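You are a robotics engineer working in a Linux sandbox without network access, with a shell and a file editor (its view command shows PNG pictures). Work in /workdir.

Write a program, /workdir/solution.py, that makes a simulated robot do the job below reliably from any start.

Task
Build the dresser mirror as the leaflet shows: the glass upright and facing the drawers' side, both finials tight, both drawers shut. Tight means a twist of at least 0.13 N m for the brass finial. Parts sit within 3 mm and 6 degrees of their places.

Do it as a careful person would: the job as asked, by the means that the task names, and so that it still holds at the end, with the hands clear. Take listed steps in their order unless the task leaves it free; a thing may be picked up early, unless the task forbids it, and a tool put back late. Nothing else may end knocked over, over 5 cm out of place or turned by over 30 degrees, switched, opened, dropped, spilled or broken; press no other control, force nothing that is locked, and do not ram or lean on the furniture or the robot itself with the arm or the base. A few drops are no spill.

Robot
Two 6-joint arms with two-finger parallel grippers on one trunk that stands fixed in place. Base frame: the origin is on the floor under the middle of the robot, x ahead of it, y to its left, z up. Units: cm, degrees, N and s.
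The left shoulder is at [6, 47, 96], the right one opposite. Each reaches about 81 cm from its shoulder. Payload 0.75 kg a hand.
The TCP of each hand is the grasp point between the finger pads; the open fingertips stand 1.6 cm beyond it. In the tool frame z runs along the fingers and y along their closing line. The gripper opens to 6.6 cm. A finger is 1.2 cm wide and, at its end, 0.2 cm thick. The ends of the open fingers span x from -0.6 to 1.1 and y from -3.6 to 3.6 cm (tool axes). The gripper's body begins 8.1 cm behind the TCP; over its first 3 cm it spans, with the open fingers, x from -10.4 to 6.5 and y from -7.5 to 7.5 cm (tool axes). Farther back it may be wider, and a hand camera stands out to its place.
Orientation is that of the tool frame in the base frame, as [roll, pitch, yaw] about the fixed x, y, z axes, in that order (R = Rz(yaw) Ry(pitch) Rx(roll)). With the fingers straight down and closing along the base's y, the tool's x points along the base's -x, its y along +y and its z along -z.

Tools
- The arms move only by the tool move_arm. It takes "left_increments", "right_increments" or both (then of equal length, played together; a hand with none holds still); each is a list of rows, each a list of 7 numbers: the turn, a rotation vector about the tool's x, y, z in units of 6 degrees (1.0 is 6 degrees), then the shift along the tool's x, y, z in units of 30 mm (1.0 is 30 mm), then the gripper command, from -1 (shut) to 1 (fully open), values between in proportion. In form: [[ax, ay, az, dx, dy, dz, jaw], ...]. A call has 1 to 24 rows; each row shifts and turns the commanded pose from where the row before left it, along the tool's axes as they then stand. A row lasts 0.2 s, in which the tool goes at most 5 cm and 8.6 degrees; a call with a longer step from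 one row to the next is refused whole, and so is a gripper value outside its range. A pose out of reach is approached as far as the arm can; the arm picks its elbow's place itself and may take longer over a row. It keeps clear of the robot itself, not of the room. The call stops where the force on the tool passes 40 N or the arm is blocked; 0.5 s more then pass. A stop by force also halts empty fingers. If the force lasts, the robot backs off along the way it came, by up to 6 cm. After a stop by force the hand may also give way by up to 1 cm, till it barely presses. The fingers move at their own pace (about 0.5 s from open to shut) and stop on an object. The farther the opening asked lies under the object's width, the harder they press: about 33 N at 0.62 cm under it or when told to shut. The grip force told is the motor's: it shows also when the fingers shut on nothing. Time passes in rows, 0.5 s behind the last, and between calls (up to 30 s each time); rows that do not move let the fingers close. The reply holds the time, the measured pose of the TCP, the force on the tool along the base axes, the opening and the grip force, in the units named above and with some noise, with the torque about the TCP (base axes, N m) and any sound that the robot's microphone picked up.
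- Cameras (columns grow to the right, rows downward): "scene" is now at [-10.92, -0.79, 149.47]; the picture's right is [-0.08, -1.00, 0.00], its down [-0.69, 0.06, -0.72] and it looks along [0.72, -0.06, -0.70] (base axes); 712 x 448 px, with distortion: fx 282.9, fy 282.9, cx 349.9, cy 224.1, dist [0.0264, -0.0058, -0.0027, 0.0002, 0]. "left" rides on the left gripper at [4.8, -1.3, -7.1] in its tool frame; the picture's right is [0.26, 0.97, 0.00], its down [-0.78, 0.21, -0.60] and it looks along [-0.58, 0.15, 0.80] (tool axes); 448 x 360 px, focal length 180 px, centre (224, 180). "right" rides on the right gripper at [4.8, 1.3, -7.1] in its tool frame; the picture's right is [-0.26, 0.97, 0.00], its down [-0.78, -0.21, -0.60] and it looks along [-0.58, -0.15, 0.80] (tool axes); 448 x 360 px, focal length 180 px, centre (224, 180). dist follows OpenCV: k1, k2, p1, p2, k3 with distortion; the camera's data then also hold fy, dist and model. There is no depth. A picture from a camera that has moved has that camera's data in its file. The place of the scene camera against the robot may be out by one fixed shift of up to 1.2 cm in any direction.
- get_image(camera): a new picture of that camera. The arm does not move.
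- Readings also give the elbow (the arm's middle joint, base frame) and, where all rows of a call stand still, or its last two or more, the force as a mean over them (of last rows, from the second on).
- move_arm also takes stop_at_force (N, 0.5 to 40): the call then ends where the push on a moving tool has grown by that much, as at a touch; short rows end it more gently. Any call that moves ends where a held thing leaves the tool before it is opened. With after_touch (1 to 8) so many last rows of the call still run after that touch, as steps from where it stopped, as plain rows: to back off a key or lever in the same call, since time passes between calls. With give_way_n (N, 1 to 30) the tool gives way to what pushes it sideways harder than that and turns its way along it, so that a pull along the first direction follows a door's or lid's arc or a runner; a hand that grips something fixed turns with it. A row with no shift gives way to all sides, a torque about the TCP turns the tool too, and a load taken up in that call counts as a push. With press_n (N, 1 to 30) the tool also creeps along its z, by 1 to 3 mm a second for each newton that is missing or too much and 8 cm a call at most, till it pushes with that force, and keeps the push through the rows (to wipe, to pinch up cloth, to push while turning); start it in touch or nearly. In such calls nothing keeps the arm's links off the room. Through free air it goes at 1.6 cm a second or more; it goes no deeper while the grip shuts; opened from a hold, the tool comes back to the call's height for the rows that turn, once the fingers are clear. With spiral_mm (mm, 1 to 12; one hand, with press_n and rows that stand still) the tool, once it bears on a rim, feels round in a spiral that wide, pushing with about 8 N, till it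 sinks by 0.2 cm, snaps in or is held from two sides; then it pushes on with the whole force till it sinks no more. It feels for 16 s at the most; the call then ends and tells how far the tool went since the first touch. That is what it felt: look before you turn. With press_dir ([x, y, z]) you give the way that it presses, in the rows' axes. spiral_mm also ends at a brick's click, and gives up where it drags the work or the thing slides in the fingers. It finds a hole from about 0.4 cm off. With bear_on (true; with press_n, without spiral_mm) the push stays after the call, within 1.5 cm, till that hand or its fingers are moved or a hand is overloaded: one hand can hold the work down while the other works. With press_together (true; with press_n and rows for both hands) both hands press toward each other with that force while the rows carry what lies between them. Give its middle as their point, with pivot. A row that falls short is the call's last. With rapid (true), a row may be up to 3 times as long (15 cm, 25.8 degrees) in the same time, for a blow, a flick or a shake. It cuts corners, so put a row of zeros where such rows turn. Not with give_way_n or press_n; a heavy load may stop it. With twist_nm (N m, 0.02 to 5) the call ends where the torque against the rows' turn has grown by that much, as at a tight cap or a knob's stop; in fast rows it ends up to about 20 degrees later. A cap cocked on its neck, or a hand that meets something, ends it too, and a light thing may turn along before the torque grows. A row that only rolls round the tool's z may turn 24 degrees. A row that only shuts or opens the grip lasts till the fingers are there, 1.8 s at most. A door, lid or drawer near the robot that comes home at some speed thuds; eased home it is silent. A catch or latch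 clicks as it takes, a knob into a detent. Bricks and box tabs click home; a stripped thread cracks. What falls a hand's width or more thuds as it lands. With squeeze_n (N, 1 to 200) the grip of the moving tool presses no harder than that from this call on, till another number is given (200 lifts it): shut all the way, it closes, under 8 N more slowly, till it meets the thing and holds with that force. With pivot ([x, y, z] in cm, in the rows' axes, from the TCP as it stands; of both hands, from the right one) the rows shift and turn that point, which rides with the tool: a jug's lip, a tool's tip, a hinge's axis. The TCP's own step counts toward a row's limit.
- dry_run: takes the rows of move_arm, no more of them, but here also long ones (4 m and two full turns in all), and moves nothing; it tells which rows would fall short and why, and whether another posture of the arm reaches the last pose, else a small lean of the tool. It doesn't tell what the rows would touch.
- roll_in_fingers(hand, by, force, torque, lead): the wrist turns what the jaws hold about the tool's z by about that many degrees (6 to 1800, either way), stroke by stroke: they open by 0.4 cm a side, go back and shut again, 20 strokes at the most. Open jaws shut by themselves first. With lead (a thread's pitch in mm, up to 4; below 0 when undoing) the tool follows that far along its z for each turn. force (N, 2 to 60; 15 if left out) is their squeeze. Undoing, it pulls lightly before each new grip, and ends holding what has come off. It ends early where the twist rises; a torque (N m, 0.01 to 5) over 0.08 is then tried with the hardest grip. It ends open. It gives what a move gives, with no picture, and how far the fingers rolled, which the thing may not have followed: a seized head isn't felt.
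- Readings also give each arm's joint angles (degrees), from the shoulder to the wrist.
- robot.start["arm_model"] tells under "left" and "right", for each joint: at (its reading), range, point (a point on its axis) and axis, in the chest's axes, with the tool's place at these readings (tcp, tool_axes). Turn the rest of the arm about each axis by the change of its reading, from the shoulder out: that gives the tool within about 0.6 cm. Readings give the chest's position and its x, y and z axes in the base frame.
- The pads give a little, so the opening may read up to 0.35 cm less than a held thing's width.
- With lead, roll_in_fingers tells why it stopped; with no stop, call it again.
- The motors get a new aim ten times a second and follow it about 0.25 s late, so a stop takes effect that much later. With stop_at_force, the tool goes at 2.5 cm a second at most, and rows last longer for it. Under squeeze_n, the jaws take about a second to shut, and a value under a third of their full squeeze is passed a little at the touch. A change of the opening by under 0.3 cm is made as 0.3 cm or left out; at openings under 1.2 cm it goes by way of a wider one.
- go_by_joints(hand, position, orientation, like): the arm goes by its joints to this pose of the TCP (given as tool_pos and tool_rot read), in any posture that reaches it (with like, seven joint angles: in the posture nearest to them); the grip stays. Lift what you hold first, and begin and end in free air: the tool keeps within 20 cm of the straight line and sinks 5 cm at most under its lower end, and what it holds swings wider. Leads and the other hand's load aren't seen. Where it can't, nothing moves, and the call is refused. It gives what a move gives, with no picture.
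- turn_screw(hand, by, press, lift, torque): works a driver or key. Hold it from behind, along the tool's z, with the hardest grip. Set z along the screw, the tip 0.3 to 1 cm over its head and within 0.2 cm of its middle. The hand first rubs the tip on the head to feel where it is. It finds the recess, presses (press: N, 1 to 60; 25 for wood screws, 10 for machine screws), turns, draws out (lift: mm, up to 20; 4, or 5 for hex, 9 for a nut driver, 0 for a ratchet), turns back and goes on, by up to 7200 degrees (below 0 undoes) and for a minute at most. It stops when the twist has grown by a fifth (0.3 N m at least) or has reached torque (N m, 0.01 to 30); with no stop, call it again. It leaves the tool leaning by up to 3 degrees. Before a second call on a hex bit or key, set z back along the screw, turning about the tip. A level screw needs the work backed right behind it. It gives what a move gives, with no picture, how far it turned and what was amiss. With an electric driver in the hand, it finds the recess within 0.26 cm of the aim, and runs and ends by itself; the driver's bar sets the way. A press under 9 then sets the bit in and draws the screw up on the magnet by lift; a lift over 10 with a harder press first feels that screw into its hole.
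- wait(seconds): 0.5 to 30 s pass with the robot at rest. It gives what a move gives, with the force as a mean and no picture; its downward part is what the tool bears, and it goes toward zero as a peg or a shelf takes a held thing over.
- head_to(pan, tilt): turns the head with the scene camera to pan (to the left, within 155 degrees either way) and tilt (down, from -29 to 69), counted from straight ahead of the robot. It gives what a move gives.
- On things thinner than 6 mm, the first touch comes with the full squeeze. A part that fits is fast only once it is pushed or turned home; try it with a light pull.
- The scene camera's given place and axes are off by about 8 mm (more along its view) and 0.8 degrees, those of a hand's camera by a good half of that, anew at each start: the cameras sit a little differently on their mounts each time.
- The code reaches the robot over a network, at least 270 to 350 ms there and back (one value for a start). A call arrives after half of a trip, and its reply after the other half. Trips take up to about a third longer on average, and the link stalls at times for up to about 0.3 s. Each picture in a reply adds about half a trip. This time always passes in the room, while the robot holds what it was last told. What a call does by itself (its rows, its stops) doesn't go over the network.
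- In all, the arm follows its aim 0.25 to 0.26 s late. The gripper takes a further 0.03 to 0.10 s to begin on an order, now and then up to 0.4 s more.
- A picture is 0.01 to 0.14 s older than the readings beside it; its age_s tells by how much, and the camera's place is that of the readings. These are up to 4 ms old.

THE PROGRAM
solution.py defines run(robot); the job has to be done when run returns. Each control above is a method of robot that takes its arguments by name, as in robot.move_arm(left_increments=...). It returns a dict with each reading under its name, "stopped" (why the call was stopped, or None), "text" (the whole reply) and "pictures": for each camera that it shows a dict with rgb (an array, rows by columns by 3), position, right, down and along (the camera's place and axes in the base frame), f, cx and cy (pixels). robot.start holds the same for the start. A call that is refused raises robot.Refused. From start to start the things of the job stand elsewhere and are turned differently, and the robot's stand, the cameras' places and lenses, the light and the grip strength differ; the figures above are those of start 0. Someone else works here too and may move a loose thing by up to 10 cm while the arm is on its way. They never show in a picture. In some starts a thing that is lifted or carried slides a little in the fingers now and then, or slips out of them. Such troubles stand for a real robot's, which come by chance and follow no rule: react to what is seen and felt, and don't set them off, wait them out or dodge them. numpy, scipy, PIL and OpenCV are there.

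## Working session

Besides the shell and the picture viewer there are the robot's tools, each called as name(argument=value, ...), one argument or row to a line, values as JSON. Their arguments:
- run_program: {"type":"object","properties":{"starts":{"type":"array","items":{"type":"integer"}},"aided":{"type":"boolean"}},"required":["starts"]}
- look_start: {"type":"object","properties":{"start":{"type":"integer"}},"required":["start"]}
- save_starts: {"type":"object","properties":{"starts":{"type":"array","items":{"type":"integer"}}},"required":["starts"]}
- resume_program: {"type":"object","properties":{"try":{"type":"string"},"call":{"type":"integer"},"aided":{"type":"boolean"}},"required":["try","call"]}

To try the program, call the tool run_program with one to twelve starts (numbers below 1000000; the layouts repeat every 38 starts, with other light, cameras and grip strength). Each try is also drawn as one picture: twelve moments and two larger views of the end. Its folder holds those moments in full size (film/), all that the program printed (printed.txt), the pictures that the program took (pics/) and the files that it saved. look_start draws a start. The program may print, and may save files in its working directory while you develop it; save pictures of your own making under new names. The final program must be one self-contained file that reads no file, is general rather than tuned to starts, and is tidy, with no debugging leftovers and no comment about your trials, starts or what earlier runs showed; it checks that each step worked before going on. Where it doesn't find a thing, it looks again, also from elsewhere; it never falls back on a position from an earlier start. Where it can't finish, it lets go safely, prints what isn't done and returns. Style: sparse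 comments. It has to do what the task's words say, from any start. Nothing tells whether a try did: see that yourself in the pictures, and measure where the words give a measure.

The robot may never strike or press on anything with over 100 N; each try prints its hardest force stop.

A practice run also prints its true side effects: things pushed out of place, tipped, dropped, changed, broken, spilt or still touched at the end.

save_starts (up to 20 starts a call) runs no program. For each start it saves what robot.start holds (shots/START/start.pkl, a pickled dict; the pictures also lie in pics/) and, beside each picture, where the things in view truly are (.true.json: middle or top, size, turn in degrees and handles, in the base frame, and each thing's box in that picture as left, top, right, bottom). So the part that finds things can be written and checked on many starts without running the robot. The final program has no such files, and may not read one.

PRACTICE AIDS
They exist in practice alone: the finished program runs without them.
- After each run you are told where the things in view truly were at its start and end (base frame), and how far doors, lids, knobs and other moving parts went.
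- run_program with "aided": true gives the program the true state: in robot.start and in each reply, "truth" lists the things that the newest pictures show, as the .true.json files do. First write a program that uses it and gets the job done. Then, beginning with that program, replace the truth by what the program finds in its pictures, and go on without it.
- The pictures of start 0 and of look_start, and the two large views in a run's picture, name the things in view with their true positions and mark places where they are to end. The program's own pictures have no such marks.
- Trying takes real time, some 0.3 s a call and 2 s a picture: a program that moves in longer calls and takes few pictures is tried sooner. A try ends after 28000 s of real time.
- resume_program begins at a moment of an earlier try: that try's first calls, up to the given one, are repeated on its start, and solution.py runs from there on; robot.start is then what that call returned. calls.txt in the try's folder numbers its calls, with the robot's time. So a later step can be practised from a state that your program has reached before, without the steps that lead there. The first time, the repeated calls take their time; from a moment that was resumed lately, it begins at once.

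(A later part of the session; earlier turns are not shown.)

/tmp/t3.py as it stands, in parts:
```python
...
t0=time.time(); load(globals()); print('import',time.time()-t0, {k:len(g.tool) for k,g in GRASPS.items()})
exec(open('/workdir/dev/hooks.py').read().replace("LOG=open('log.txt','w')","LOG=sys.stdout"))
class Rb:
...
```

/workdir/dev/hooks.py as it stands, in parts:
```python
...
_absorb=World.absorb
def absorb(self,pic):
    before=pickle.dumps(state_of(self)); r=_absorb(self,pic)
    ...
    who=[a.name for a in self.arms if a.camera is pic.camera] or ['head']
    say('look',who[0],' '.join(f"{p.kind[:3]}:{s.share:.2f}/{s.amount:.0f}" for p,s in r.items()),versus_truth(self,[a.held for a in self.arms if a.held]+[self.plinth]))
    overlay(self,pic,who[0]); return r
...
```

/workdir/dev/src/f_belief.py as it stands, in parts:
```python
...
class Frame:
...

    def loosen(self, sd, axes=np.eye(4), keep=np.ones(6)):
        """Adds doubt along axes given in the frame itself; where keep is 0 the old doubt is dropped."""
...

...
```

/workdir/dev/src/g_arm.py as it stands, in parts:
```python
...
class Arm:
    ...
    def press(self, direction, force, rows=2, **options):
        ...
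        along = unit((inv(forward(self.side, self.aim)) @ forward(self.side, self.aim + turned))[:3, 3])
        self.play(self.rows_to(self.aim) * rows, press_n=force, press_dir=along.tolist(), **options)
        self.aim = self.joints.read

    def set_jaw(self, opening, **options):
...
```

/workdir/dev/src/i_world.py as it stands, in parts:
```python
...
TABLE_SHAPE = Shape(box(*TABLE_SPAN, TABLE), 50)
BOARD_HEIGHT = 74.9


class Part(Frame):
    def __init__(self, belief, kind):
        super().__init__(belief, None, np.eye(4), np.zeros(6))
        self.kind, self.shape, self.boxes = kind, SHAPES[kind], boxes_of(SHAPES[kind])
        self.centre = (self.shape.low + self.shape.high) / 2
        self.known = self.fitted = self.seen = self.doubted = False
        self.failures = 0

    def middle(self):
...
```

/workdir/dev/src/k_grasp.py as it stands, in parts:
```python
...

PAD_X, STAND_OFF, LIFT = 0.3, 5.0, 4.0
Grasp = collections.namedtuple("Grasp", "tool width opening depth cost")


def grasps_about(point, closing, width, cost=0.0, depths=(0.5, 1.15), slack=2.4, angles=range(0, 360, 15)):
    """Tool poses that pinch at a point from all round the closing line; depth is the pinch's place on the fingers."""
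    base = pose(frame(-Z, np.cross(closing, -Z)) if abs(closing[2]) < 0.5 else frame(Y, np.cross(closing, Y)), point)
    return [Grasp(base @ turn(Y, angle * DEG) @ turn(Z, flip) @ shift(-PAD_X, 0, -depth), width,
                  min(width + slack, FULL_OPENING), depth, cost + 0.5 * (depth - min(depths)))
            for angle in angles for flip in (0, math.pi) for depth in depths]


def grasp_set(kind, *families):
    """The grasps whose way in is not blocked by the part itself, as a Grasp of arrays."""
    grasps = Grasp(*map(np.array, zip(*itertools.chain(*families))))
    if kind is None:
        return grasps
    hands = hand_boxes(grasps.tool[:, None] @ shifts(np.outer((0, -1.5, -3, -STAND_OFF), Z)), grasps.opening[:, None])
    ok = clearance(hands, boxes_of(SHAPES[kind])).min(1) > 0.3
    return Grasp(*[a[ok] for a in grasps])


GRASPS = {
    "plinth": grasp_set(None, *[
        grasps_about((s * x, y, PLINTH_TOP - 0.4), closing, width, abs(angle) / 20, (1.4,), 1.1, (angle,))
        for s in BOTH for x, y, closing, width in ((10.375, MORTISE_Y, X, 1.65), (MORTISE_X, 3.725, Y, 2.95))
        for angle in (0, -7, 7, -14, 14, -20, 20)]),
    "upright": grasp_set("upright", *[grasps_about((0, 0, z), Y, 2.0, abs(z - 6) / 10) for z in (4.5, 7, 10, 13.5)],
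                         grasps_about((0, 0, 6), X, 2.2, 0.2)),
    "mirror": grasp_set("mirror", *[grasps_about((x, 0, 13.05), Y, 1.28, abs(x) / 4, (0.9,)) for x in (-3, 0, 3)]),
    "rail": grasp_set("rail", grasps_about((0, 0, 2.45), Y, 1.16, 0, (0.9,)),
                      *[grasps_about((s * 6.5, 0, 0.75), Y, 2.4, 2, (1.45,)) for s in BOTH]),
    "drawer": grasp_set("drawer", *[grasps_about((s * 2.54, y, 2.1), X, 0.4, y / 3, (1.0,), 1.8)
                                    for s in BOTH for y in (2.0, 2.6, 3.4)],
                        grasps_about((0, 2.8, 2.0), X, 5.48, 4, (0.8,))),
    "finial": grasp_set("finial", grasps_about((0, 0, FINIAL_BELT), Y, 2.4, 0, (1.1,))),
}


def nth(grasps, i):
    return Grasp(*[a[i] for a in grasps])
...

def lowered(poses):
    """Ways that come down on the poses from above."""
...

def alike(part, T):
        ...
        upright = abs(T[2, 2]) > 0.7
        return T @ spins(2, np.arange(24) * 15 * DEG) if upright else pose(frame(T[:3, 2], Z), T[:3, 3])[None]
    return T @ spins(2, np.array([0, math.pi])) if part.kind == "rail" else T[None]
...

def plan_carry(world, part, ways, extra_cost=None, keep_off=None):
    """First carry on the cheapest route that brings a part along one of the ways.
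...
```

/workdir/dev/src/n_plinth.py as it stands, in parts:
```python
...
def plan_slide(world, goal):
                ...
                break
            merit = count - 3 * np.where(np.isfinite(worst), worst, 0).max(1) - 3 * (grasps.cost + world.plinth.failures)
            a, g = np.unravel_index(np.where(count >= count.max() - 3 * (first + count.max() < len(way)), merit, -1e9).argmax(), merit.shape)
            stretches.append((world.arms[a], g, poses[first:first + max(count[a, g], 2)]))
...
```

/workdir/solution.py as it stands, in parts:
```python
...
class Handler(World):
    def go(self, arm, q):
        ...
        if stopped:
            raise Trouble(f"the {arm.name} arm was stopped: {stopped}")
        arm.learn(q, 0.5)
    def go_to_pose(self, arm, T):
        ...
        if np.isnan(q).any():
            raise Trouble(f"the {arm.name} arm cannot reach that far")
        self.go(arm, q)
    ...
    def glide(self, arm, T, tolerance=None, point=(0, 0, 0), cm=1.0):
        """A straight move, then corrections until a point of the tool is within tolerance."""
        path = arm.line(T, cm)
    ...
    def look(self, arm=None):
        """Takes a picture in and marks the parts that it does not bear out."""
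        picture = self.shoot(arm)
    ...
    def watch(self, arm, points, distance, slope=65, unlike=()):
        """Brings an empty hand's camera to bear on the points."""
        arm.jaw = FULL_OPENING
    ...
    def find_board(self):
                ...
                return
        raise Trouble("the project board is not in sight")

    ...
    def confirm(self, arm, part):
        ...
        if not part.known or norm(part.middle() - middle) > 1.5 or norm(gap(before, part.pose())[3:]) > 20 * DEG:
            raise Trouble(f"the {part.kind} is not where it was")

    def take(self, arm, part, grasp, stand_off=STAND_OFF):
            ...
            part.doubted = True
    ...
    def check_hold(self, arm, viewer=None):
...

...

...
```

View /workdir/runs/013_start1/film.png

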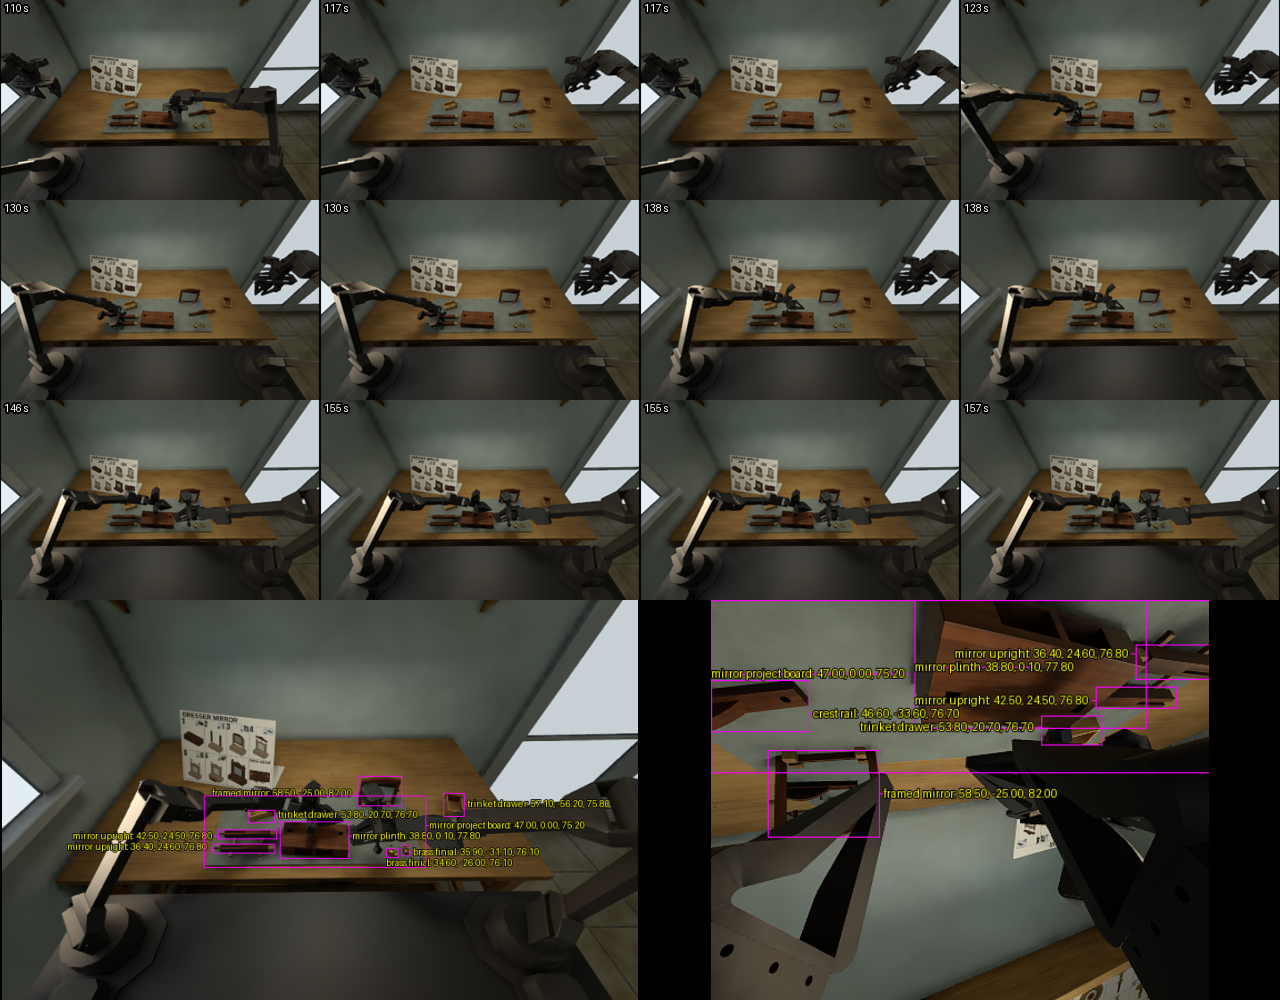

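```bash
cd /workdir/dev; cp -r src /tmp/src_bak1; python3 - <<'E'
def sub(f,a,b):
    s=open(f).read(); assert s.count(a)==1,(f,a,s.count(a)); open(f,'w').write(s.replace(a,b))
def between(f,a,b,new):
    s=open(f).read(); i=s.index(a); j=s.index(b,i) if b else len(s); open(f,'w').write(s[:i]+new+s[j:])

between('src/k_grasp.py','PAD_X, STAND_OFF','def lowered','''PAD_X, STAND_OFF, LIFT = 0.3, 5.0, 4.0
# tool: the hand's pose on the held part; pick: its pose while the fingers shut; pinch: a point of the tool
Grasp = collections.namedtuple("Grasp", "tool pick pinch width opening cost")


def grasps_about(point, closing, width, cost=0.0, depth=1.1, slack=2.4, angles=range(0, 360, 15), lean=0, pad=PAD_X):
    """Grasps that pinch at a point from all round the closing line."""
    base = pose(frame(-Z, np.cross(closing, -Z)) if abs(closing[2]) < 0.5 else frame(Y, np.cross(closing, Y)), point)
    pinch = np.array([pad, 0, depth])
    return [Grasp(*[base @ turn(Y, angle * DEG) @ turn(X, a * DEG) @ turn(Z, flip) @ shift(*-pinch) for a in (0, lean)],
                  pinch, width, min(width + slack + abs(lean) / 20, FULL_OPENING), cost)
            for angle in angles for flip in (0, math.pi)]


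def grasp_set(kind, *families):
    """The grasps whose way in is not blocked by the part itself, as a Grasp of arrays."""
    grasps = Grasp(*map(np.array, zip(*itertools.chain(*families))))
    if kind is None:
        return grasps
    hands = hand_boxes(grasps.pick[:, None] @ shifts(np.outer((0, -1.5, -3, -STAND_OFF), Z)), grasps.opening[:, None])
    return nth(grasps, clearance(hands, boxes_of(SHAPES[kind])).min(1) > 0.3)


def nth(grasps, i):
    return Grasp(*[a[i] for a in grasps])


GRASPS = {
    "plinth": grasp_set(None, *[
        grasps_about((s * x, y, PLINTH_TOP - 0.3), closing, width, abs(angle) / 20, 1.4, 1.1, (angle,), pad=0.4)
        for s in BOTH for x, y, closing, width in ((10.36, MORTISE_Y, X, 1.68), (MORTISE_X, 3.56, Y, 3.28))
        for angle in (0, -7, 7, -14, 14, -20, 20)]),
    "upright": grasp_set("upright", *[grasps_about((0, 0, z), Y, 2.0, abs(z - 6) / 10 + depth / 2, depth)
                                      for z in (4.5, 7, 10, 13.5) for depth in (0.5, 1.15)],
                         grasps_about((0, 0, 6), X, 2.2, 0.8, 1.15)),
    "mirror": grasp_set("mirror", *[
        grasps_about((x, 0, 13.0), Y, 1.28, abs(x) / 5 + abs(lean) / 7, 0.9, angles=range(-60, 61, 10), lean=lean)
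        for x in (-3, 0, 3) for lean in (0, -8, 8, -16, 16, -24, 24)]),
    "rail": grasp_set("rail", grasps_about((0, 0, 2.45), Y, 1.16, 0, 0.9, angles=range(0, 360, 10)),
                      *[grasps_about((s * 6.5, 0, 0.75), Y, 2.4, 2, 1.45) for s in BOTH]),
    "drawer": grasp_set("drawer", *[grasps_about((s * 2.54, y, 2.1), X, 0.4, y / 3, 1.0, 1.8)
                                    for s in BOTH for y in (2.0, 2.6, 3.4)],
                        grasps_about((0, 2.8, 2.0), X, 5.48, 4, 0.8)),
    "finial": grasp_set("finial", grasps_about((0, 0, FINIAL_BELT), Y, 2.4, 0, 0.5, angles=(0,), pad=0),
                        *[grasps_about((0, 0, FINIAL_BELT), Y, 2.4, cost, slack=slack, angles=range(30, 150, 15))
                          for slack, cost in ((2.2, 0), (1.1, 1))]),
}


def grasp_costs(arm, tools, openings, ways, fixed):
    """Cost of each grasp along each way of a part (ways x stages x 4 x 4); the hand is open at the last stage."""
    costs = np.full((len(ways), len(tools)), np.inf)
    i, j = np.nonzero(np.einsum("wk,gk->wg", ways[:, -1, 2, :3], tools[:, :3, 2]) < 0.1)
    stages = [(k, 0) for k in range(ways.shape[1])][::-1] + [(-1, STAND_OFF / 2)]
    q = np.zeros((0, len(i), 6))
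    for k, back in stages:
        step = inverse(arm.side, ways[i, k] @ tools[j] @ shift(z=-back))
        q = np.concatenate([q, step[None]])
        ok = np.isfinite(strain(step)) & (np.abs(step - q[0]).max(1) < 1.2)
        i, j, q = i[ok], j[ok], q[:, ok]
    if len(i):
        room = clearance(arm_boxes(arm.side, q[0], openings[j]), fixed, 1.0)
        i, j, q, room = i[room > 0.1], j[room > 0.1], q[:, room > 0.1], room[room > 0.1]
    if len(i):
        on_the_way = clearance(arm_boxes(arm.side, q[1:], openings[j]), fixed, 1.0).min(0)
        costs[i, j] = np.where(on_the_way > 0.2, strain(q).mean(0) + strain(q).max(0) + 2 - room - on_the_way, np.inf)
    return costs


''')
sub('src/k_grasp.py','np.arange(24) * 15 * DEG','np.arange(8) * 45 * DEG')
between('src/k_grasp.py','def plan_carry',None,'''def plan_carry(world, part, ways, extra_cost=0.0, keep_off=()):
    """First carry on the cheapest route that brings a part along one of the ways.

    Returns the arm, the grasp, the part's pose that the grasp refers to, and either the number of the way or a
    pose to lay the part down in for a new grasp. With keep_off, the part is only cleared away from those boxes.
    """
    grasps, fixed = GRASPS[part.kind], world.obstacles(but=[part])

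    def costs(tools, along, among):
        return np.array([grasp_costs(arm, tools, grasps.opening, along, among) for arm in world.arms])

    starts = alike(part, part.pose())
    take = costs(grasps.pick, lowered(starts), fixed) + grasps.cost + part.failures[:, None]
    give = costs(grasps.tool, ways, world.obstacles(but=world.parts) if keep_off else fixed) + extra_cost
    total, spots = take.min(1) + give.min(1), None
    if keep_off or total.min() > 6:
        spots = free_spots(world, part, keep_off)
        lay = costs(grasps.tool, lowered(spots), fixed)
        again = lay + grasps.cost
        if part.kind == "finial":
            standing = spots[:, 2, 2] > 0.7
            turned = np.concatenate([alike(part, T) for T in spots[standing]])
            again[:, standing] = costs(grasps.tool, lowered(turned), fixed).reshape(2, standing.sum(), 8, -1).min(2)
        onward = give.min(1)
        for _ in range(3):
            rest = np.minimum((again + onward[:, None]).min((0, 2)), 100) + 4
            onward = np.minimum(give.min(1), (lay + rest[:, None]).min(1))
        relayed = take.min(1) + (lay + rest[:, None]).min(1)
        if keep_off or relayed.min() < total.min():
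            total = relayed
        else:
            spots = None
    if total.min() > (200 if keep_off else 90):
        raise Trouble(f"no grasp brings the {part.kind} to its place")
    a, g = np.unravel_index(total.argmin(), total.shape)
    target = int(give[a, :, g].argmin()) if spots is None else spots[(lay[a, :, g] + rest).argmin()]
    say('plan', part.kind, world.arms[a].name, g, 'cost %.1f' % total.min(), 'take %.1f' % take[a, :, g].min(), 'spot %s' % target[:3, 3] if spots is not None else 'direct')
    return world.arms[a], g, starts[take[a, :, g].argmin()], target


''')
sub('src/n_plinth.py','3 * (grasps.cost + world.plinth.failures)','3 * (grasps.cost + world.plinth.failures)\n'.rstrip())
sub('src/i_world.py','''        self.known = self.fitted = self.seen = self.doubted = False
        self.failures = 0
''','''        self.known = self.seen = self.doubted = self.fitted = self.done = False
        self.seat, self.attempts = None, 0
        self.failures = np.zeros((2, len(GRASPS[kind].tool) if kind in GRASPS else 0))
''')
between('src/i_world.py','    def absorb',None,'''    def holder(self, part):
        return next((arm for arm in self.arms if arm.held is part), None)

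    def unsettle(self, part, scale):
        """Allows for the ways in which the part may have moved."""
        if self.holder(part):
            pinch = inv(part.mean) @ shift(*self.holder(part).grasp.pinch)
            part.loosen(scale * spread6((0.25, 0.05, 0.25), (1, 3, 1)), pinch)
        elif part.fitted:
            cm, degrees, pivot = PLAY[part.kind]
            part.loosen(scale * spread6(cm, degrees), shift(z=pivot))
        else:
            level_axes = inv(part.pose()) @ shift(*part.middle())
            part.loosen(scale * spread6((0.3, 0.3, 0.01), (0.05, 0.05, 10 / norm(part.shape.high - part.centre))), level_axes)

    def fit_all(self, picture):
        frames, support = self.known(), collections.defaultdict(lambda: Support(1, 0, 0))
        while True:
            fit = self.fit(picture, frames)
            poor = [f for f, s in fit.support.items() if s.share < 0.5]
            if not poor:
                support.update(fit.support)
                return support
            fit.undo()
            worst = min(poor, key=lambda f: fit.support[f].share)
            frames.remove(worst)
            support[worst] = fit.support[worst]

    def absorb(self, picture):
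        """Updates the belief from all known parts in the picture; returns how well it bears out each."""
        before, support = self.belief.save(), self.fit_all(picture)
        for part in sorted(self.parts, key=lambda p: -support[p].amount):
            prior = before
            for scale in (1, 3):
                if support[part].share > 0.8 or support[part].amount < 25:
                    break
                after = self.belief.save()
                self.belief.restore(prior)
                self.unsettle(part, scale)
                loosened, trial = self.belief.save(), self.fit_all(picture)
                if trial[part].share > max(support[part].share + 0.08, 0.62) and trial[part].merit > support[part].merit:
                    before, support = loosened, trial
                else:
                    self.belief.restore(after)
        return support


''')
sub('src/i_world.py','BOARD_HEIGHT = 74.9\n','''BOARD_HEIGHT = 74.9
# How a fitted part can move: cm, degrees, and the height about which it turns.
PLAY = {"upright": ((0.03, 0.03, 0.08), (0.6, 0.6, 1), 0), "mirror": ((0.05, 0.08, 0.1), (4, 0.3, 0.4), PIN_Z),
        "rail": (0.1, (1, 0.4, 0.4), 0), "finial": ((0.08, 0.08, 0.25), 1, 0),
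        "drawer": ((0.1, 0.4, 0.08), 1, 0)}
''')
sub('src/g_arm.py','''        self.play(self.rows_to(self.aim) * rows, press_n=force, press_dir=along.tolist(), **options)
        self.aim = self.joints.read
''','''        before, aim = self.joints.read, self.aim
        if not self.play(self.rows_to(aim) * rows, press_n=force, press_dir=along.tolist(), **options):
            self.drift(before, aim)

    def drift(self, before, aim):
        """After the robot has steered by itself: takes the command to have shifted as the tool has."""
        start, end = forward(self.side, before), forward(self.side, self.joints.read)
        self.aim = inverse(self.side, shift(*end[:3, 3] - start[:3, 3]) @ forward(self.side, aim))
        if np.isnan(self.aim).any():
            self.aim = self.joints.read

    def holds(self):
        return self.held is not None and self.opening > max(0.12, self.grasp.width - 0.7)
''')
sub('hooks.py',"for p,s in r.items()),","for p,s in r.items() if s.amount),")
E
cat > src/m_skills.py <<'E'
# ---------------------------------------------------------------- looking, taking and laying down

SURVEY_SPOTS = [((-17, -1), (19, -1)), ((-22, 9), (24, -9)), ((-3, 0), (30, 8)), ((-35, -5), (42, -5))]


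class Handler(World):
    def go(self, arm, q):
        stopped = arm.follow(arm.paced(route(arm, q, self.obstacles(arm))), still=1)
        if stopped:
            raise Trouble(f"the {arm.name} arm was stopped: {stopped}")
        arm.aim = arm.aim - 0.6 * np.clip(q - arm.angles(), -3 * DEG, 3 * DEG)

    def go_to_pose(self, arm, T):
        q = inverse(arm.side, T)
        if np.isnan(q).any():
            raise Trouble(f"the {arm.name} arm cannot reach that far")
        self.go(arm, q)

    def withdraw(self, arm):
        if travel(arm.angles(), REST) > 6:
            self.go(arm, REST)

    def glide(self, arm, T, tolerance=None, point=(0, 0, 0), cm=1.0):
        """A straight move, then corrections until a point of the tool is within tolerance."""
        path = arm.line(T, cm)
        stopped = arm.follow(path, still=1)
        if stopped:
            raise Trouble(f"the {arm.name} arm was stopped: {stopped}")
        if tolerance is not None:
            arm.settle(path[-1], tolerance, point)

    def look(self, arm=None):
        """Takes a picture in and marks the parts that it does not bear out."""
        for hand in self.arms:
            if hand.held and not hand.holds():
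                raise Trouble(f"the {hand.held.kind} has slipped from the fingers")
            if hand.held:
                self.unsettle(hand.held, 0.1)
        picture = self.shoot(arm)
        picture.support = self.absorb(picture)
        for part, support in picture.support.items():
            if support.amount > 25 and not 0.45 < support.share < 0.65:
                part.doubted = support.share < 0.5
        return picture

    def watch(self, arm, points, distance, slope=65, unlike=()):
        """Brings an empty hand's camera to bear on the points."""
        arm.jaw = FULL_OPENING
        self.go(arm, viewpoint(arm, np.array(points), distance, self.obstacles(arm), slope, unlike))

    def nearest_arm(self, point):
        return self.arms[int(point[1] < 0)]

    def find_board(self):
        for arm in self.arms:
            self.fit(self.shoot(arm), list(arm.fingers.values()))
            self.withdraw(arm)
        for pan, tilt in ((0, 46), (20, 46), (-20, 46), (0, 35), (0, 58)):
            self.call("head_to", pan=pan, tilt=tilt)
            if find_board(self, self.shoot()):
                return
        raise Trouble("the project board is not in sight")

    def survey(self):
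        """Finds all parts that are not known: first round where they were last, then from new places each round."""
        last = [apply(inv(self.board.pose()), p.middle())[:2] for p in self.parts if p.seen and not p.known]
        for spots in [(spot, spot) for spot in last] + SURVEY_SPOTS:
            missing = [p for p in self.parts if not p.known]
            if not missing:
                return
            viewers = []
            for arm, (x, y) in zip(self.arms, spots):
                points = apply(self.board.pose(), [(x + a, y + b, 2) for a in (-8, 8) for b in (-6, 6)])
                if spots[0] is spots[1] and arm is not self.nearest_arm(points.mean(0)):
                    self.withdraw(arm)
                else:
                    viewers.append((arm, points))
            for arm, points in viewers:
                self.watch(arm, points, 27, 75)
            pictures = [self.look()] + [self.look(arm) for arm, _ in viewers]
            for part in missing:
                find(self, part, pictures)

    def confirm(self, arm, part):
        """Makes sure by the hand's camera that a part still lies as planned."""
        before, middle = part.pose(), part.middle()
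        picture = self.look(arm)
        if picture.support[part].share < 0.58 and not part.fitted:
            find(self, part, [picture], middle)
        turned = gap(before, part.pose())[3:]
        if not part.known or norm(part.middle() - middle) > 1.5 or norm(turned) > 20 * DEG:
            raise Trouble(f"the {part.kind} is not where it was")

    def take(self, arm, part, g, stand_off=STAND_OFF):
        def tool(back):
            return part.pose() @ grasp.pick @ shift(z=-back)

        grasp = nth(GRASPS[part.kind], g)
        slack, near = grasp.opening - grasp.width, stand_off / 2
        self.withdraw(self.other(arm))
        arm.jaw = grasp.opening
        self.go_to_pose(arm, tool(stand_off if np.isfinite(strain(inverse(arm.side, tool(stand_off)))) else near))
        self.confirm(arm, part)
        self.glide(arm, tool(near), 0.4, grasp.pinch)
        self.confirm(arm, part)
        arm.settle(inverse(arm.side, tool(near)), np.array([0.22, slack / 8, 0.3]), grasp.pinch)
        self.glide(arm, tool(0), None if part is self.plinth else np.array([0.28, slack / 4, 0.28]), grasp.pinch, 0.6)
        arm.set_jaw(0)
        lean = norm(gap(grasp.tool, grasp.pick)[3:])
        if not -0.6 < arm.opening - grasp.width < 0.3 + 3 * lean or arm.opening < 0.12:
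            self.let_go(arm, grasp.opening, near)
            part.failures[self.arms.index(arm), g] += 1
            self.unsettle(part, 1)
            raise Trouble(f"the fingers missed the {part.kind}")
        # The pads square the part up and centre it between them.
        actual, closing = inv(part.pose()) @ arm.pose(), grasp.tool[:3, 1]
        pinch = apply(actual, grasp.pinch)
        pinch -= closing * ((pinch - apply(grasp.tool, grasp.pinch)) @ closing)
        swing = np.cross(actual[:3, 1], closing)
        at_pinch = pose(rot(swing / np.sinc(norm(swing) / math.pi)) @ actual[:3, :3], pinch)
        part.reset(arm.joints, shift(*grasp.pinch) @ inv(at_pinch), spread6((0.15, 0.06, 0.15), (1.5, 2.5, 1.2)), at_pinch)
        arm.held, arm.grasp, part.fitted = part, grasp, False

    def let_go(self, arm, opening, back=STAND_OFF):
        arm.held = None
        arm.set_jaw(opening)
        for way in (back, back / 2):
            T = arm.pose() @ shift(z=-way)
            if np.isfinite(inverse(arm.side, T)).all():
                return self.glide(arm, T)

    def come_to_rest(self, part, doubt=FLAT):
        """Takes the part to lie flat below where it is."""
        T, rests = inv(self.board.pose()) @ part.pose(), RESTS[part.kind]
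        rest = rests[(rests[:, 2, :3] @ T[2, :3]).argmax()]
        middle, R = apply(T, part.centre), T[:3, :3] @ rest[:3, :3].T
        height = 0 if part is self.plinth else level(self, middle)
        T = ground_poses(np.array([*middle[:2], height, math.atan2(R[1, 0] - R[0, 1], R[0, 0] + R[1, 1])])) @ rest
        part.reset(self.board, T, doubt, inv(T) @ shift(*apply(T, part.centre)))

    def lay_down(self, arm, T):
        part, on_board = arm.held, inv(self.board.pose()) @ T

        def tool(height):
            return shift(z=height) @ self.board.pose() @ on_board @ inv(part.mean)

        self.go_to_pose(arm, tool(LIFT))
        self.look(arm)
        self.glide(arm, tool(0.7), 0.25)
        self.glide(arm, tool(-0.1), cm=0.2)
        if not arm.holds():
            raise Trouble(f"the {part.kind} has slipped from the fingers")
        self.come_to_rest(part)
        self.let_go(arm, arm.grasp.opening)
        self.look(arm)

    def bring(self, part, ways, extra_cost=0.0, keep_off=()):
        """Picks a part up, with a change of grasp if need be; returns the arm and the way that it can go."""
        for _ in range(4):
            arm, g, T, target = plan_carry(self, part, ways, extra_cost, keep_off)
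            part.turn_over(T)
            self.take(arm, part, g)
            self.glide(arm, shift(z=LIFT) @ arm.pose())
            self.look(arm)
            if isinstance(target, int):
                return arm, target
            self.lay_down(arm, target)
            if keep_off:
                return None
        raise Trouble(f"the {part.kind} cannot be taken the right way")


E
python3 - <<'E'
def sub(f,a,b):
    s=open(f).read(); assert s.count(a)==1,(f,a,s.count(a)); open(f,'w').write(s.replace(a,b))
sub('/workdir/dev/src/f_belief.py','''    def loosen(self, sd, axes=np.eye(4), keep''','''    def turn_over(self, T):
        """Takes T, a pose in which the thing looks the same, for its pose."""
        step = inv(self.pose()) @ T
        self.belief.remap(self.slot, adjoint(inv(step)) @ self.belief.select(self.slot))
        self.mean = self.mean @ step

    def loosen(self, sd, axes=np.eye(4), keep''')
E
cat > src/p_build.py <<'E'
# ---------------------------------------------------------------- the job

STUD_TOP = UPRIGHT_LENGTH + STUD
SEATS = {
    "upright": [shift(s * MORTISE_X, MORTISE_Y, PLINTH_TOP) @ turn(Z, (s > 0) * math.pi) for s in (1, -1)],
    "mirror": [shift(0, MORTISE_Y, PLINTH_TOP + GROOVE_END + 0.26 - PIN_Z)],
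    "rail": [shift(0, MORTISE_Y, PLINTH_TOP + UPRIGHT_LENGTH)],
    "finial": [shift(s * MORTISE_X, MORTISE_Y, PLINTH_TOP + UPRIGHT_LENGTH + RAIL_BASE) for s in (1, -1)],
    "drawer": [shift(s * DRAWER_X, PLINTH_FRONT, DRAWER_Z) for s in (1, -1)],
}
# Offsets from the seat along the plinth's axes: where a part is first looked at, lined up, and let go.
APPROACHES = {"upright": [(0, 0, 5), (0, 0, 2.5), (0, 0, 0)],
              "mirror": [(0, -3.2, 8.9), (0, 0, 8.5), (0, 0, 0)],
              "rail": [(0, 0, 4.0), (0, 0, 2.85), (0, 0, 0)],
              "finial": [(0, 0, 2.8), (0, 0, 1.75), (0, 0, 0)],
              "drawer": [(0, -10.5, 1.5), (0, -9.1, 0.18), (0, -3.6, 0.1)]}
# The points of a part that have to meet their counterparts.
MATING = {"upright": [(0, 0, -TENON)], "mirror": [(s * 8.0, 0, PIN_Z) for s in BOTH], "finial": [(0, 0, 0)],
          "rail": [(s * MORTISE_X, 0, 0) for s in BOTH], "drawer": [(0, DRAWER_LENGTH, 1.5)]}


def ways_to(part, plinth, seats):
    return np.array([plinth @ shifts(APPROACHES[part.kind]) @ T for seat in seats for T in alike(part, seat)])


class Builder(Handler):
    def place_plinth(self):
        for _ in range(10):
            goal = work_spot(self)
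            if awkwardness(self, plinth_state(self)) < awkwardness(self, goal) + 0.8:
                return
            way, hit, stretches = plan_slide(self, goal)
            say('slide', plinth_state(self), goal, [p.kind for p in hit], [(a.name, g, len(p)) for a, g, p in stretches])
            final = self.board.pose() @ ground_poses(goal)
            poses, halves = plinth_hull(self, way)
            keep_off = [(poses[:, 0], np.tile(halves + 1, (len(way), 1))), moved(final, boxes([-15, 15, -25, 8, 0, 5]))]
            for part in hit:
                self.bring(part, ways_to(part, final, SEATS[part.kind]), self.grasp_rule(part), keep_off)
            if not hit:
                self.slide(*stretches[0])
        raise Trouble("the plinth does not come within reach")

    def slide(self, arm, g, poses):
        """Drags the plinth by the wall of a mortise."""
        plinth = self.plinth
        self.take(arm, plinth, g, 3.0)
        path = inverse(arm.side, shift(z=-0.1) @ poses @ inv(poses[0]) @ arm.pose())
        if np.isnan(path).any():
            raise Trouble("the plinth cannot be dragged that far")
        for piece in np.array_split(path, math.ceil(len(path) / 9)):
            arm.follow(arm.paced(np.vstack([arm.angles(), piece]), 1.0, 4.0), still=1)
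            self.unsettle(plinth, 1)
            self.look(arm)
        self.come_to_rest(plinth)
        self.let_go(arm, arm.grasp.opening, 3.0)
        self.look(arm)
        self.look()

    def grasp_rule(self, part):
        """A finial is only put on with the fingers along its axis."""
        return np.where(GRASPS["finial"].tool[:, 2, 2] < -0.99, 0, np.inf) if part.kind == "finial" else 0.0

    def seat_of(self, part):
        """Where the part belongs, given how the uprights really stand."""
        P = self.plinth.pose()
        T = P @ part.seat
        if part.kind in ("upright", "drawer"):
            return T
        top = (0, 0, UPRIGHT_LENGTH if part.kind == "mirror" else STUD_TOP)
        planned, real = np.moveaxis([(apply(P @ u.seat, top), apply(u.pose(), top)) for u in self.of_kind("upright")], 1, 0)
        if part.kind == "finial":
            return shift(*(real - planned)[np.linalg.norm(planned - T[:3, 3], axis=1).argmin()] * (1, 1, 0)) @ T
        skewed = wrap(heading(real[1] - real[0]) - heading(planned[1] - planned[0]))
        return nudged(T, np.array([*(real - planned).mean(0)[:2], 0, 0, 0, skewed]))

    def misfit(self, part):
        """How far each mating point is from its place, along the plinth's axes."""
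        points = MATING[part.kind]
        return (apply(part.pose(), points) - apply(self.seat_of(part), points)) @ self.plinth.pose()[:3, :3]

    def tool_at(self, arm, offset):
        return shift(*self.plinth.pose()[:3, :3] @ offset) @ self.seat_of(arm.held) @ inv(arm.held.mean)

    def look_twice(self, arm):
        self.look(arm)
        self.look(self.other(arm))
        if self.plinth.doubted:
            raise Trouble("the plinth is not where it was")

    def present(self, part):
        """Brings a part to the start of its way in, with the other hand's camera on it; returns the arm."""
        taken = [p.seat[0, 3] for p in self.of_kind(part.kind) if p.fitted and p is not part]
        seats = [T for T in SEATS[part.kind] if all(abs(T[0, 3] - x) > 1 for x in taken)]
        if part.kind == "finial":
            seats = [self.leaning(T) for T in seats]
        ways = ways_to(part, self.plinth.pose(), seats)
        arm, k = self.bring(part, ways, self.grasp_rule(part))
        part.seat = [T for seat in seats for T in alike(part, seat)][k]
        self.go_to_pose(arm, self.tool_at(arm, APPROACHES[part.kind][0]))
        self.look(arm)
        points = apply(shift(*self.plinth.pose()[:3, :3] @ APPROACHES[part.kind][1]) @ self.seat_of(part), MATING[part.kind])
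        distance, slope = {"upright": (15, 30), "mirror": (19, 35), "rail": (19, 30), "finial": (13, 15), "drawer": (15, 45)}[part.kind]
        self.watch(self.other(arm), [*points, *(points - Z)], distance, slope, [arm.camera.pose()[:3, 2]])
        self.look(self.other(arm))
        return arm

    def leaning(self, seat):
        """The finial's seat, leant toward the nearer shoulder no more than the arm's reach calls for."""
        P = self.plinth.pose()
        side = self.nearest_arm(apply(P, seat[:3, 3])).side
        axis = unit(np.cross(Z, apply(inv(P @ seat), SHOULDER * (1, side, 1))))
        for degrees in range(13):
            T = seat @ turn(axis, degrees * DEG)
            wrist = apply(P @ T, (0, 0, FINIAL_BELT + 0.5 + HAND + APPROACHES["finial"][0][2]))
            if norm(wrist - SHOULDER * (1, side, 1)) < 59.9:
                break
        return T

    def line_up(self, arm, offset, tolerance):
        """Moves the held part to an offset from its seat until both cameras agree that it is there."""
        part = arm.held
        for turn_number in range(7):
            self.glide(arm, self.tool_at(arm, offset), cm=0.6)
            if turn_number < 2:
                self.look_twice(arm)
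            arm.learn(inverse(arm.side, self.tool_at(arm, offset)), 0.5 * (turn_number > 1))
            say('  lined', np.round(self.misfit(part) - offset, 2).tolist())
            if turn_number and np.linalg.norm((self.misfit(part) - offset) / tolerance, axis=1).max() < 1:
                return

    def after_contact(self, arm):
        self.unsettle(self.plinth, 0.4)
        self.unsettle(arm.held, 0.7)
        self.look(self.other(arm))
        self.look(arm)
        say('  misfit', np.round(self.misfit(arm.held), 2).tolist())

    def release(self, arm):
        """Lets go of a part that sits in its place, and looks how it stays."""
        part = arm.held
        part.attach(self.plinth)
        part.fitted = True
        self.unsettle(part, 1)
        self.unsettle(self.plinth, 0.3)
        self.let_go(arm, arm.grasp.opening)
        self.look_twice(arm)
        say('  released', deg6(gap(part.seat, part.mean)))

    def lower_into_place(self, part, force, tolerance):
        """Upright, mirror and rail: lines the part up and presses it down, feeling round if it does not sink."""
        arm, (first, lined_up, _) = self.present(part), APPROACHES[part.kind]
        for attempt in range(4):
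            if part.kind == "mirror" and not attempt:
                self.line_up(arm, (0, -2.4, 8.7), (0.2, 0.4, 0.35))
            self.line_up(arm, lined_up, (tolerance, tolerance, 0.3))
            checkpoint(self, 'lined')
            arm.press(-Z, force, **({"spiral_mm": 3} if attempt else {}))
            self.after_contact(arm)
            if 0.2 < self.misfit(part)[:, 2].max() < lined_up[2] - 0.9:
                arm.press(-Z, force + 8)
                self.after_contact(arm)
            if np.abs(self.misfit(part)).max() < 0.3:
                self.release(arm)
                part.done = True
                return
            self.glide(arm, shift(z=lined_up[2] + 0.2 - self.misfit(part)[:, 2].min()) @ arm.pose(), cm=0.5)
        raise Trouble(f"the {part.kind} does not go into its place")

    def regain(self):
        """After trouble: empties the hands and finds what is in doubt."""
        for arm in self.arms:
            part = arm.held
            if part is self.plinth or part and not arm.holds():
                self.come_to_rest(part, 3 * FLAT)
                part.doubted = True
                self.let_go(arm, arm.grasp.opening, 3.0)
            elif part:
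                spots = free_spots(self, part, [])
                costs = grasp_costs(arm, inv(part.mean)[None], np.array([arm.grasp.opening]), lowered(spots),
                                    self.obstacles(but=[part]))
                if np.isfinite(costs).any():
                    self.lay_down(arm, spots[costs.argmin()])
        for part in self.parts:
            if part.doubted and not part.fitted:
                part.known = False
        self.survey()

    def step(self):
        """Does the next thing on the leaflet; returns False when there is none."""
        for kind in ("upright", "mirror", "rail", "finial", "drawer"):
            left = [p for p in self.of_kind(kind) if not p.done]
            if left:
                break
        else:
            return False
        if not any(p.fitted for p in self.parts):
            self.place_plinth()
        part = min(left, key=lambda p: (p.attempts, p.middle()[0]))
        part.attempts += 1
        if not part.known:
            raise Trouble(f"the {kind} is not in sight")
        if kind == "upright":
            self.lower_into_place(part, 18, 0.1)
        elif kind in ("mirror", "rail"):
            self.lower_into_place(part, 5, 0.11)
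        else:
            return False
        return True


E
cat > ex10.py <<'E'
def job(w):
    if not w.board.known: w.find_board()
    troubles=0
    while troubles<4:
        try:
            w.regain(); checkpoint(w,'step')
            if not w.step(): break
        except Trouble as e:
            troubles+=1; say('TROUBLE',e); print(DEV['calls'],str(e)[:70])
def run(robot): guarded(robot,job)
E
cat > /tmp/t6.py <<'E'
import sys; sys.path.insert(0,'/tmp')
from t3 import *
import t3
say_=t3.say; out=[]
t3.say=lambda *a: out.append(' '.join(map(str,a[1:])))
for s in map(int,sys.argv[1:]):
    w=ideal(s); w.__class__=Builder; t0=time.time(); g=work_spot(w); w.plinth.mean=ground_poses(g); del out[:]
    for kind in ("upright", "mirror", "rail", "finial", "drawer"):
        free=list(SEATS[kind])
        for part in sorted(w.of_kind(kind),key=lambda p:p.middle()[0]):
            if not part.known: continue
            seats=[w.leaning(T) for T in free] if kind=='finial' else free
            ways=ways_to(part,w.plinth.pose(),seats); k=0
            try:
                for _ in range(4):
                    arm,gi,T,target=plan_carry(w,part,ways,w.grasp_rule(part))
                    if isinstance(target,int): k=target//(len(ways)//len(seats)); break
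                    part.mean=inv(w.board.pose())@target
                if kind=='finial': out[-1]+=' lean%.0f'%(angle_between(seats[k][:3,2],Z)/DEG)
            except Trouble as e: out.append('FAIL '+kind)
            part.seat=free.pop(k); part.parent=w.plinth; part.mean=part.seat; part.fitted=True
    import re
    print(s,' | '.join(re.sub(r'spot.*','>',o).replace('cost ','').replace('take ','t').replace(' direct','').replace('left','L').replace('right ','R ').replace('upR','up') for o in out),'%.0fs'%(time.time()-t0),flush=True)
E
export OMP_NUM_THREADS=1; (python3 /tmp/t6.py $(seq 0 2 37) > /tmp/a.txt 2>&1 &  python3 /tmp/t6.py $(seq 1 2 37) > /tmp/b.txt 2>&1; wait); sort -n /tmp/a.txt /tmp/b.txt | sed 's/finial/fi/g;s/drawer/dr/g;s/mirror/mi/g' | cut -c1-330
```

```text
0 up L 92 0.7 t0.7 | up L 92 15.1 t0.7 > | up R 93 8.6 t1.9 > | up R 207 2.1 t2.1 | mi R 348 1.7 t1.7 | rail R 8 0.0 t0.0 | FAIL fi | FAIL fi | dr R 0 1.5 t0.7 | dr L 0 2.1 t0.7 3s
import 0.5095148086547852 {'plinth': 56, 'upright': 266, 'mi': 460, 'rail': 104, 'dr': 87, 'fi': 34}
import 0.5106856822967529 {'plinth': 56, 'upright': 266, 'mi': 460, 'rail': 104, 'dr': 87, 'fi': 34}
1 up L 92 0.7 t0.7 | FAIL upright | mi R 169 0.0 t0.0 | rail R 6 0.0 t0.0 | fi R 10 10.3 t0.6 > | fi R 4 5.1 t0.8 > | fi R 0 0.3 t0.3 lean0 | fi R 7 16.4 t0.7 > | FAIL fi | FAIL dr | dr L 0 2.1 t0.7 6s
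2 up L 92 0.7 t0.7 | FAIL upright | mi R 169 0.0 t0.0 | rail R 6 0.0 t0.0 | fi R 10 10.4 t0.6 > | fi R 4 5.2 t0.8 > | fi R 0 0.4 t0.3 lean0 | FAIL fi | FAIL dr | dr L 0 4.0 t2.6 4s
3 up L 92 0.7 t0.7 | up L 92 14.6 t0.7 > | up R 93 8.6 t1.8 > | up R 207 2.1 t2.1 | mi R 348 1.8 t1.8 | rail R 8 0.0 t0.0 | FAIL fi | FAIL fi | dr R 28 1.5 t0.7 | FAIL dr 4s
4 up L 92 0.7 t0.7 | FAIL upright | mi R 169 0.0 t0.0 | rail R 6 0.0 t0.0 | fi R 10 10.3 t0.6 > | fi R 4 5.1 t0.8 > | fi R 0 0.3 t0.3 lean0 | FAIL fi | FAIL dr | dr L 2 6.7 t0.7 > | dr L 0 2.1 t0.7 5s
5 up L 92 0.7 t0.7 | FAIL upright | mi R 328 1.7 t1.5 | rail R 32 0.7 t0.7 | FAIL fi | FAIL fi | FAIL dr | dr L 0 2.2 t0.8 3s
6 up L 92 0.7 t0.7 | up L 92 15.5 t0.7 > | FAIL upright | mi R 169 0.2 t0.2 | rail R 6 0.0 t0.0 | FAIL fi | FAIL fi | dr R 33 7.4 t1.9 > | dr R 0 1.5 t0.7 | dr L 0 2.1 t0.7 4s
7 up L 92 0.7 t0.7 | FAIL upright | mi R 324 0.6 t0.6 | rail R 6 0.0 t0.0 | FAIL fi | FAIL fi | FAIL dr | dr L 28 6.7 t0.7 > | dr L 0 2.1 t0.7 4s
8 up L 92 0.7 t0.7 | FAIL upright | mi R 193 1.2 t1.2 | rail R 6 0.0 t0.0 | fi R 7 6.2 t0.7 > | fi R 0 1.0 t0.3 lean0 | FAIL fi | FAIL dr | dr L 2 6.7 t0.7 > | dr L 0 2.1 t0.7 4s
9 up L 92 0.7 t0.7 | up L 92 14.5 t0.7 > | up R 93 8.6 t1.8 > | up R 207 2.1 t2.1 | mi R 348 1.8 t1.8 | rail R 77 3.1 t3.1 | fi R 4 6.1 t0.8 > | fi R 0 1.3 t0.3 lean0 | FAIL fi | FAIL dr | dr L 38 7.2 t1.1 > | dr L 0 2.1 t0.7 5s
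10 up L 92 0.7 t0.7 | FAIL upright | mi R 326 0.8 t0.7 | rail R 6 0.0 t0.0 | FAIL fi | FAIL fi | FAIL dr | dr L 28 6.7 t0.7 > | dr L 0 2.1 t0.7 4s
11 up L 92 0.7 t0.7 | FAIL upright | mi R 169 0.0 t0.0 | rail R 6 0.0 t0.0 | FAIL fi | FAIL fi | dr R 32 6.7 t0.7 > | dr R 28 2.1 t0.7 | FAIL dr 4s
12 up L 92 0.7 t0.7 | FAIL upright | mi R 169 0.0 t0.0 | rail R 6 0.0 t0.0 | fi R 27 11.5 t1.7 > | fi R 4 5.2 t0.8 > | fi R 0 0.4 t0.3 lean0 | FAIL fi | dr R 30 6.5 t0.9 > | dr R 28 1.6 t0.7 | dr L 28 2.1 t0.7 5s
13 up L 92 0.7 t0.7 | FAIL upright | mi R 169 0.6 t0.6 | rail R 6 0.0 t0.0 | fi R 7 5.4 t0.7 > | fi R 0 0.3 t0.3 lean0 | FAIL fi | dr R 28 1.5 t0.7 | FAIL dr 3s
14 up L 92 0.7 t0.7 | FAIL upright | mi R 169 0.0 t0.0 | rail R 6 0.0 t0.0 | FAIL fi | FAIL fi | dr R 28 1.5 t0.7 | dr L 28 2.1 t0.7 3s
15 up L 92 0.7 t0.7 | FAIL upright | mi R 392 2.9 t2.9 | rail R 6 2.8 t1.4 | FAIL fi | FAIL fi | dr R 0 1.5 t0.7 | dr L 39 7.1 t1.1 > | dr L 0 2.1 t0.7 3s
16 up L 92 0.7 t0.7 | up L 39 15.5 t1.0 > | FAIL upright | mi R 169 0.0 t0.0 | FAIL rail | fi R 12 11.0 t0.8 > | fi R 4 5.2 t0.8 > | fi R 0 0.4 t0.3 lean0 | FAIL fi | dr R 28 1.5 t0.7 | dr L 28 2.1 t0.7 5s
17 up L 92 0.7 t0.7 | FAIL upright | mi R 348 1.8 t1.8 | rail R 8 0.0 t0.0 | fi L 9 12.7 t2.7 > | fi L 4 5.3 t0.8 > | fi L 0 0.5 t0.3 lean0 | fi R 7 7.3 t1.4 > | fi R 0 1.5 t0.3 lean0 | FAIL dr | dr L 0 2.1 t0.7 4s
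18 up L 92 0.7 t0.7 | up L 92 15.2 t0.7 > | up R 93 8.5 t1.8 > | up R 207 2.1 t2.1 | mi R 326 1.2 t1.1 | rail R 6 0.0 t0.0 | fi R 5 5.9 t0.9 > | fi R 0 1.0 t0.3 lean0 | FAIL fi | dr R 33 7.7 t2.2 > | dr R 28 1.5 t0.7 | dr L 2 9.0 t0.7 > | dr L 28 4.3 t0.7 5s
19 up L 92 0.8 t0.8 | FAIL upright | mi R 169 0.0 t0.0 | rail R 6 0.0 t0.0 | fi R 4 5.1 t0.8 > | fi R 0 0.3 t0.3 lean0 | FAIL fi | FAIL dr | FAIL dr 5s
20 up L 92 0.7 t0.7 | FAIL upright | mi R 350 2.5 t2.5 | rail R 8 0.1 t0.1 | FAIL fi | FAIL fi | dr L 28 2.9 t2.1 | dr L 28 2.6 t0.7 3s
21 up L 92 0.7 t0.7 | FAIL upright | mi R 165 0.0 t0.0 | rail R 2 0.0 t0.0 | fi R 4 5.2 t0.9 > | fi R 0 0.3 t0.3 lean0 | FAIL fi | FAIL dr | FAIL dr 5s
22 up L 92 0.8 t0.8 | FAIL upright | mi R 167 0.0 t0.0 | rail R 4 0.0 t0.0 | FAIL fi | FAIL fi | FAIL dr | FAIL dr 5s
23 up L 92 0.8 t0.8 | FAIL upright | mi R 169 0.0 t0.0 | rail R 6 0.0 t0.0 | FAIL fi | fi R 4 11.5 t0.8 > | fi L 2 4.3 t0.0 > | fi L 0 0.3 t0.3 lean0 | FAIL dr | FAIL dr 6s
24 up L 92 0.7 t0.7 | FAIL upright | mi R 167 0.0 t0.0 | rail R 4 0.0 t0.0 | FAIL fi | FAIL fi | FAIL dr | FAIL dr 5s
25 up L 92 0.7 t0.7 | FAIL upright | mi R 326 0.7 t0.6 | rail L 34 1.0 t1.0 | fi R 5 5.3 t0.8 > | fi R 0 0.4 t0.3 lean0 | FAIL dr | dr L 1 6.7 t0.7 > | dr L 0 2.1 t0.7 3s
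26 up L 92 0.7 t0.7 | up L 94 14.6 t0.7 > | up R 34 8.4 t1.6 > | up R 207 2.1 t2.1 | mi R 326 1.3 t1.2 | rail R 6 0.0 t0.0 | FAIL fi | FAIL fi | dr R 4 6.5 t1.0 > | dr R 0 1.5 t0.7 | dr L 0 4.4 t3.0 5s
27 up L 92 0.7 t0.7 | FAIL upright | mi R 167 0.0 t0.0 | rail R 4 0.0 t0.0 | FAIL fi | FAIL fi | FAIL dr | dr L 0 3.2 t1.8 4s
28 up L 92 0.7 t0.7 | FAIL upright | mi R 169 0.1 t0.1 | rail R 6 0.0 t0.0 | FAIL fi | FAIL fi | dr R 31 6.9 t1.4 > | dr R 0 1.5 t0.7 | dr L 0 2.1 t0.7 5s
29 up L 92 0.7 t0.7 | FAIL upright | mi R 169 0.0 t0.0 | rail R 6 0.0 t0.0 | FAIL fi | FAIL fi | dr R 0 1.5 t0.7 | dr L 0 2.1 t0.7 4s
30 up L 92 0.7 t0.7 | FAIL upright | mi R 169 0.0 t0.0 | rail R 6 0.0 t0.0 | fi R 10 10.6 t0.8 > | fi R 4 5.2 t0.8 > | fi R 0 0.4 t0.3 lean0 | fi R 9 15.7 t0.7 > | fi R 4 17.1 t0.8 > | fi L 14 10.7 t0.9 > | fi L 4 5.1 t0.8 > | FAIL dr | FAIL dr 10s
31 up L 92 0.7 t0.7 | FAIL upright | mi R 169 0.1 t0.1 | rail R 39 6.5 t5.6 | fi R 5 5.2 t0.8 > | fi R 0 0.4 t0.3 lean0 | FAIL fi | FAIL dr 5s
32 up L 92 0.7 t0.7 | up L 92 15.0 t0.7 > | up R 94 8.2 t1.5 > | up R 207 2.1 t2.1 | mi R 326 1.5 t1.4 | rail R 73 3.1 t3.1 | fi R 4 5.5 t0.8 > | fi R 0 0.7 t0.3 lean0 | FAIL fi | FAIL dr | dr L 38 6.9 t0.9 > | dr L 0 2.1 t0.7 5s
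33 up L 92 0.7 t0.7 | FAIL upright | mi R 169 0.1 t0.1 | rail R 6 0.0 t0.0 | fi R 4 5.2 t0.8 > | fi R 0 0.4 t0.3 lean0 | FAIL fi | FAIL dr | dr L 0 2.1 t0.7 4s
34 up L 92 0.7 t0.7 | FAIL upright | mi R 324 0.6 t0.6 | rail R 6 0.0 t0.0 | FAIL fi | FAIL fi | dr L 28 1.7 t0.9 3s
35 up L 92 0.7 t0.7 | up L 93 21.5 t0.7 > | FAIL upright | mi R 165 0.0 t0.0 | rail R 2 0.0 t0.0 | FAIL fi | fi R 23 17.0 t1.7 > | fi R 2 9.0 t0.0 > | fi L 5 5.0 t0.7 > | fi L 0 0.3 t0.3 lean0 | FAIL dr | FAIL dr 8s
36 up L 92 0.7 t0.7 | FAIL upright | mi R 169 0.1 t0.1 | rail R 6 0.0 t0.0 | fi R 5 5.4 t1.0 > | fi R 0 0.4 t0.3 lean0 | FAIL fi | FAIL dr | dr L 28 6.7 t0.7 > | dr L 0 2.1 t0.7 5s
37 up L 92 0.7 t0.7 | FAIL upright | mi R 326 0.8 t0.7 | rail R 6 0.0 t0.0 | fi R 10 10.4 t0.6 > | fi R 4 5.2 t0.8 > | fi R 0 0.4 t0.3 lean0 | FAIL fi | FAIL dr | dr L 0 2.1 t0.7 5s
```

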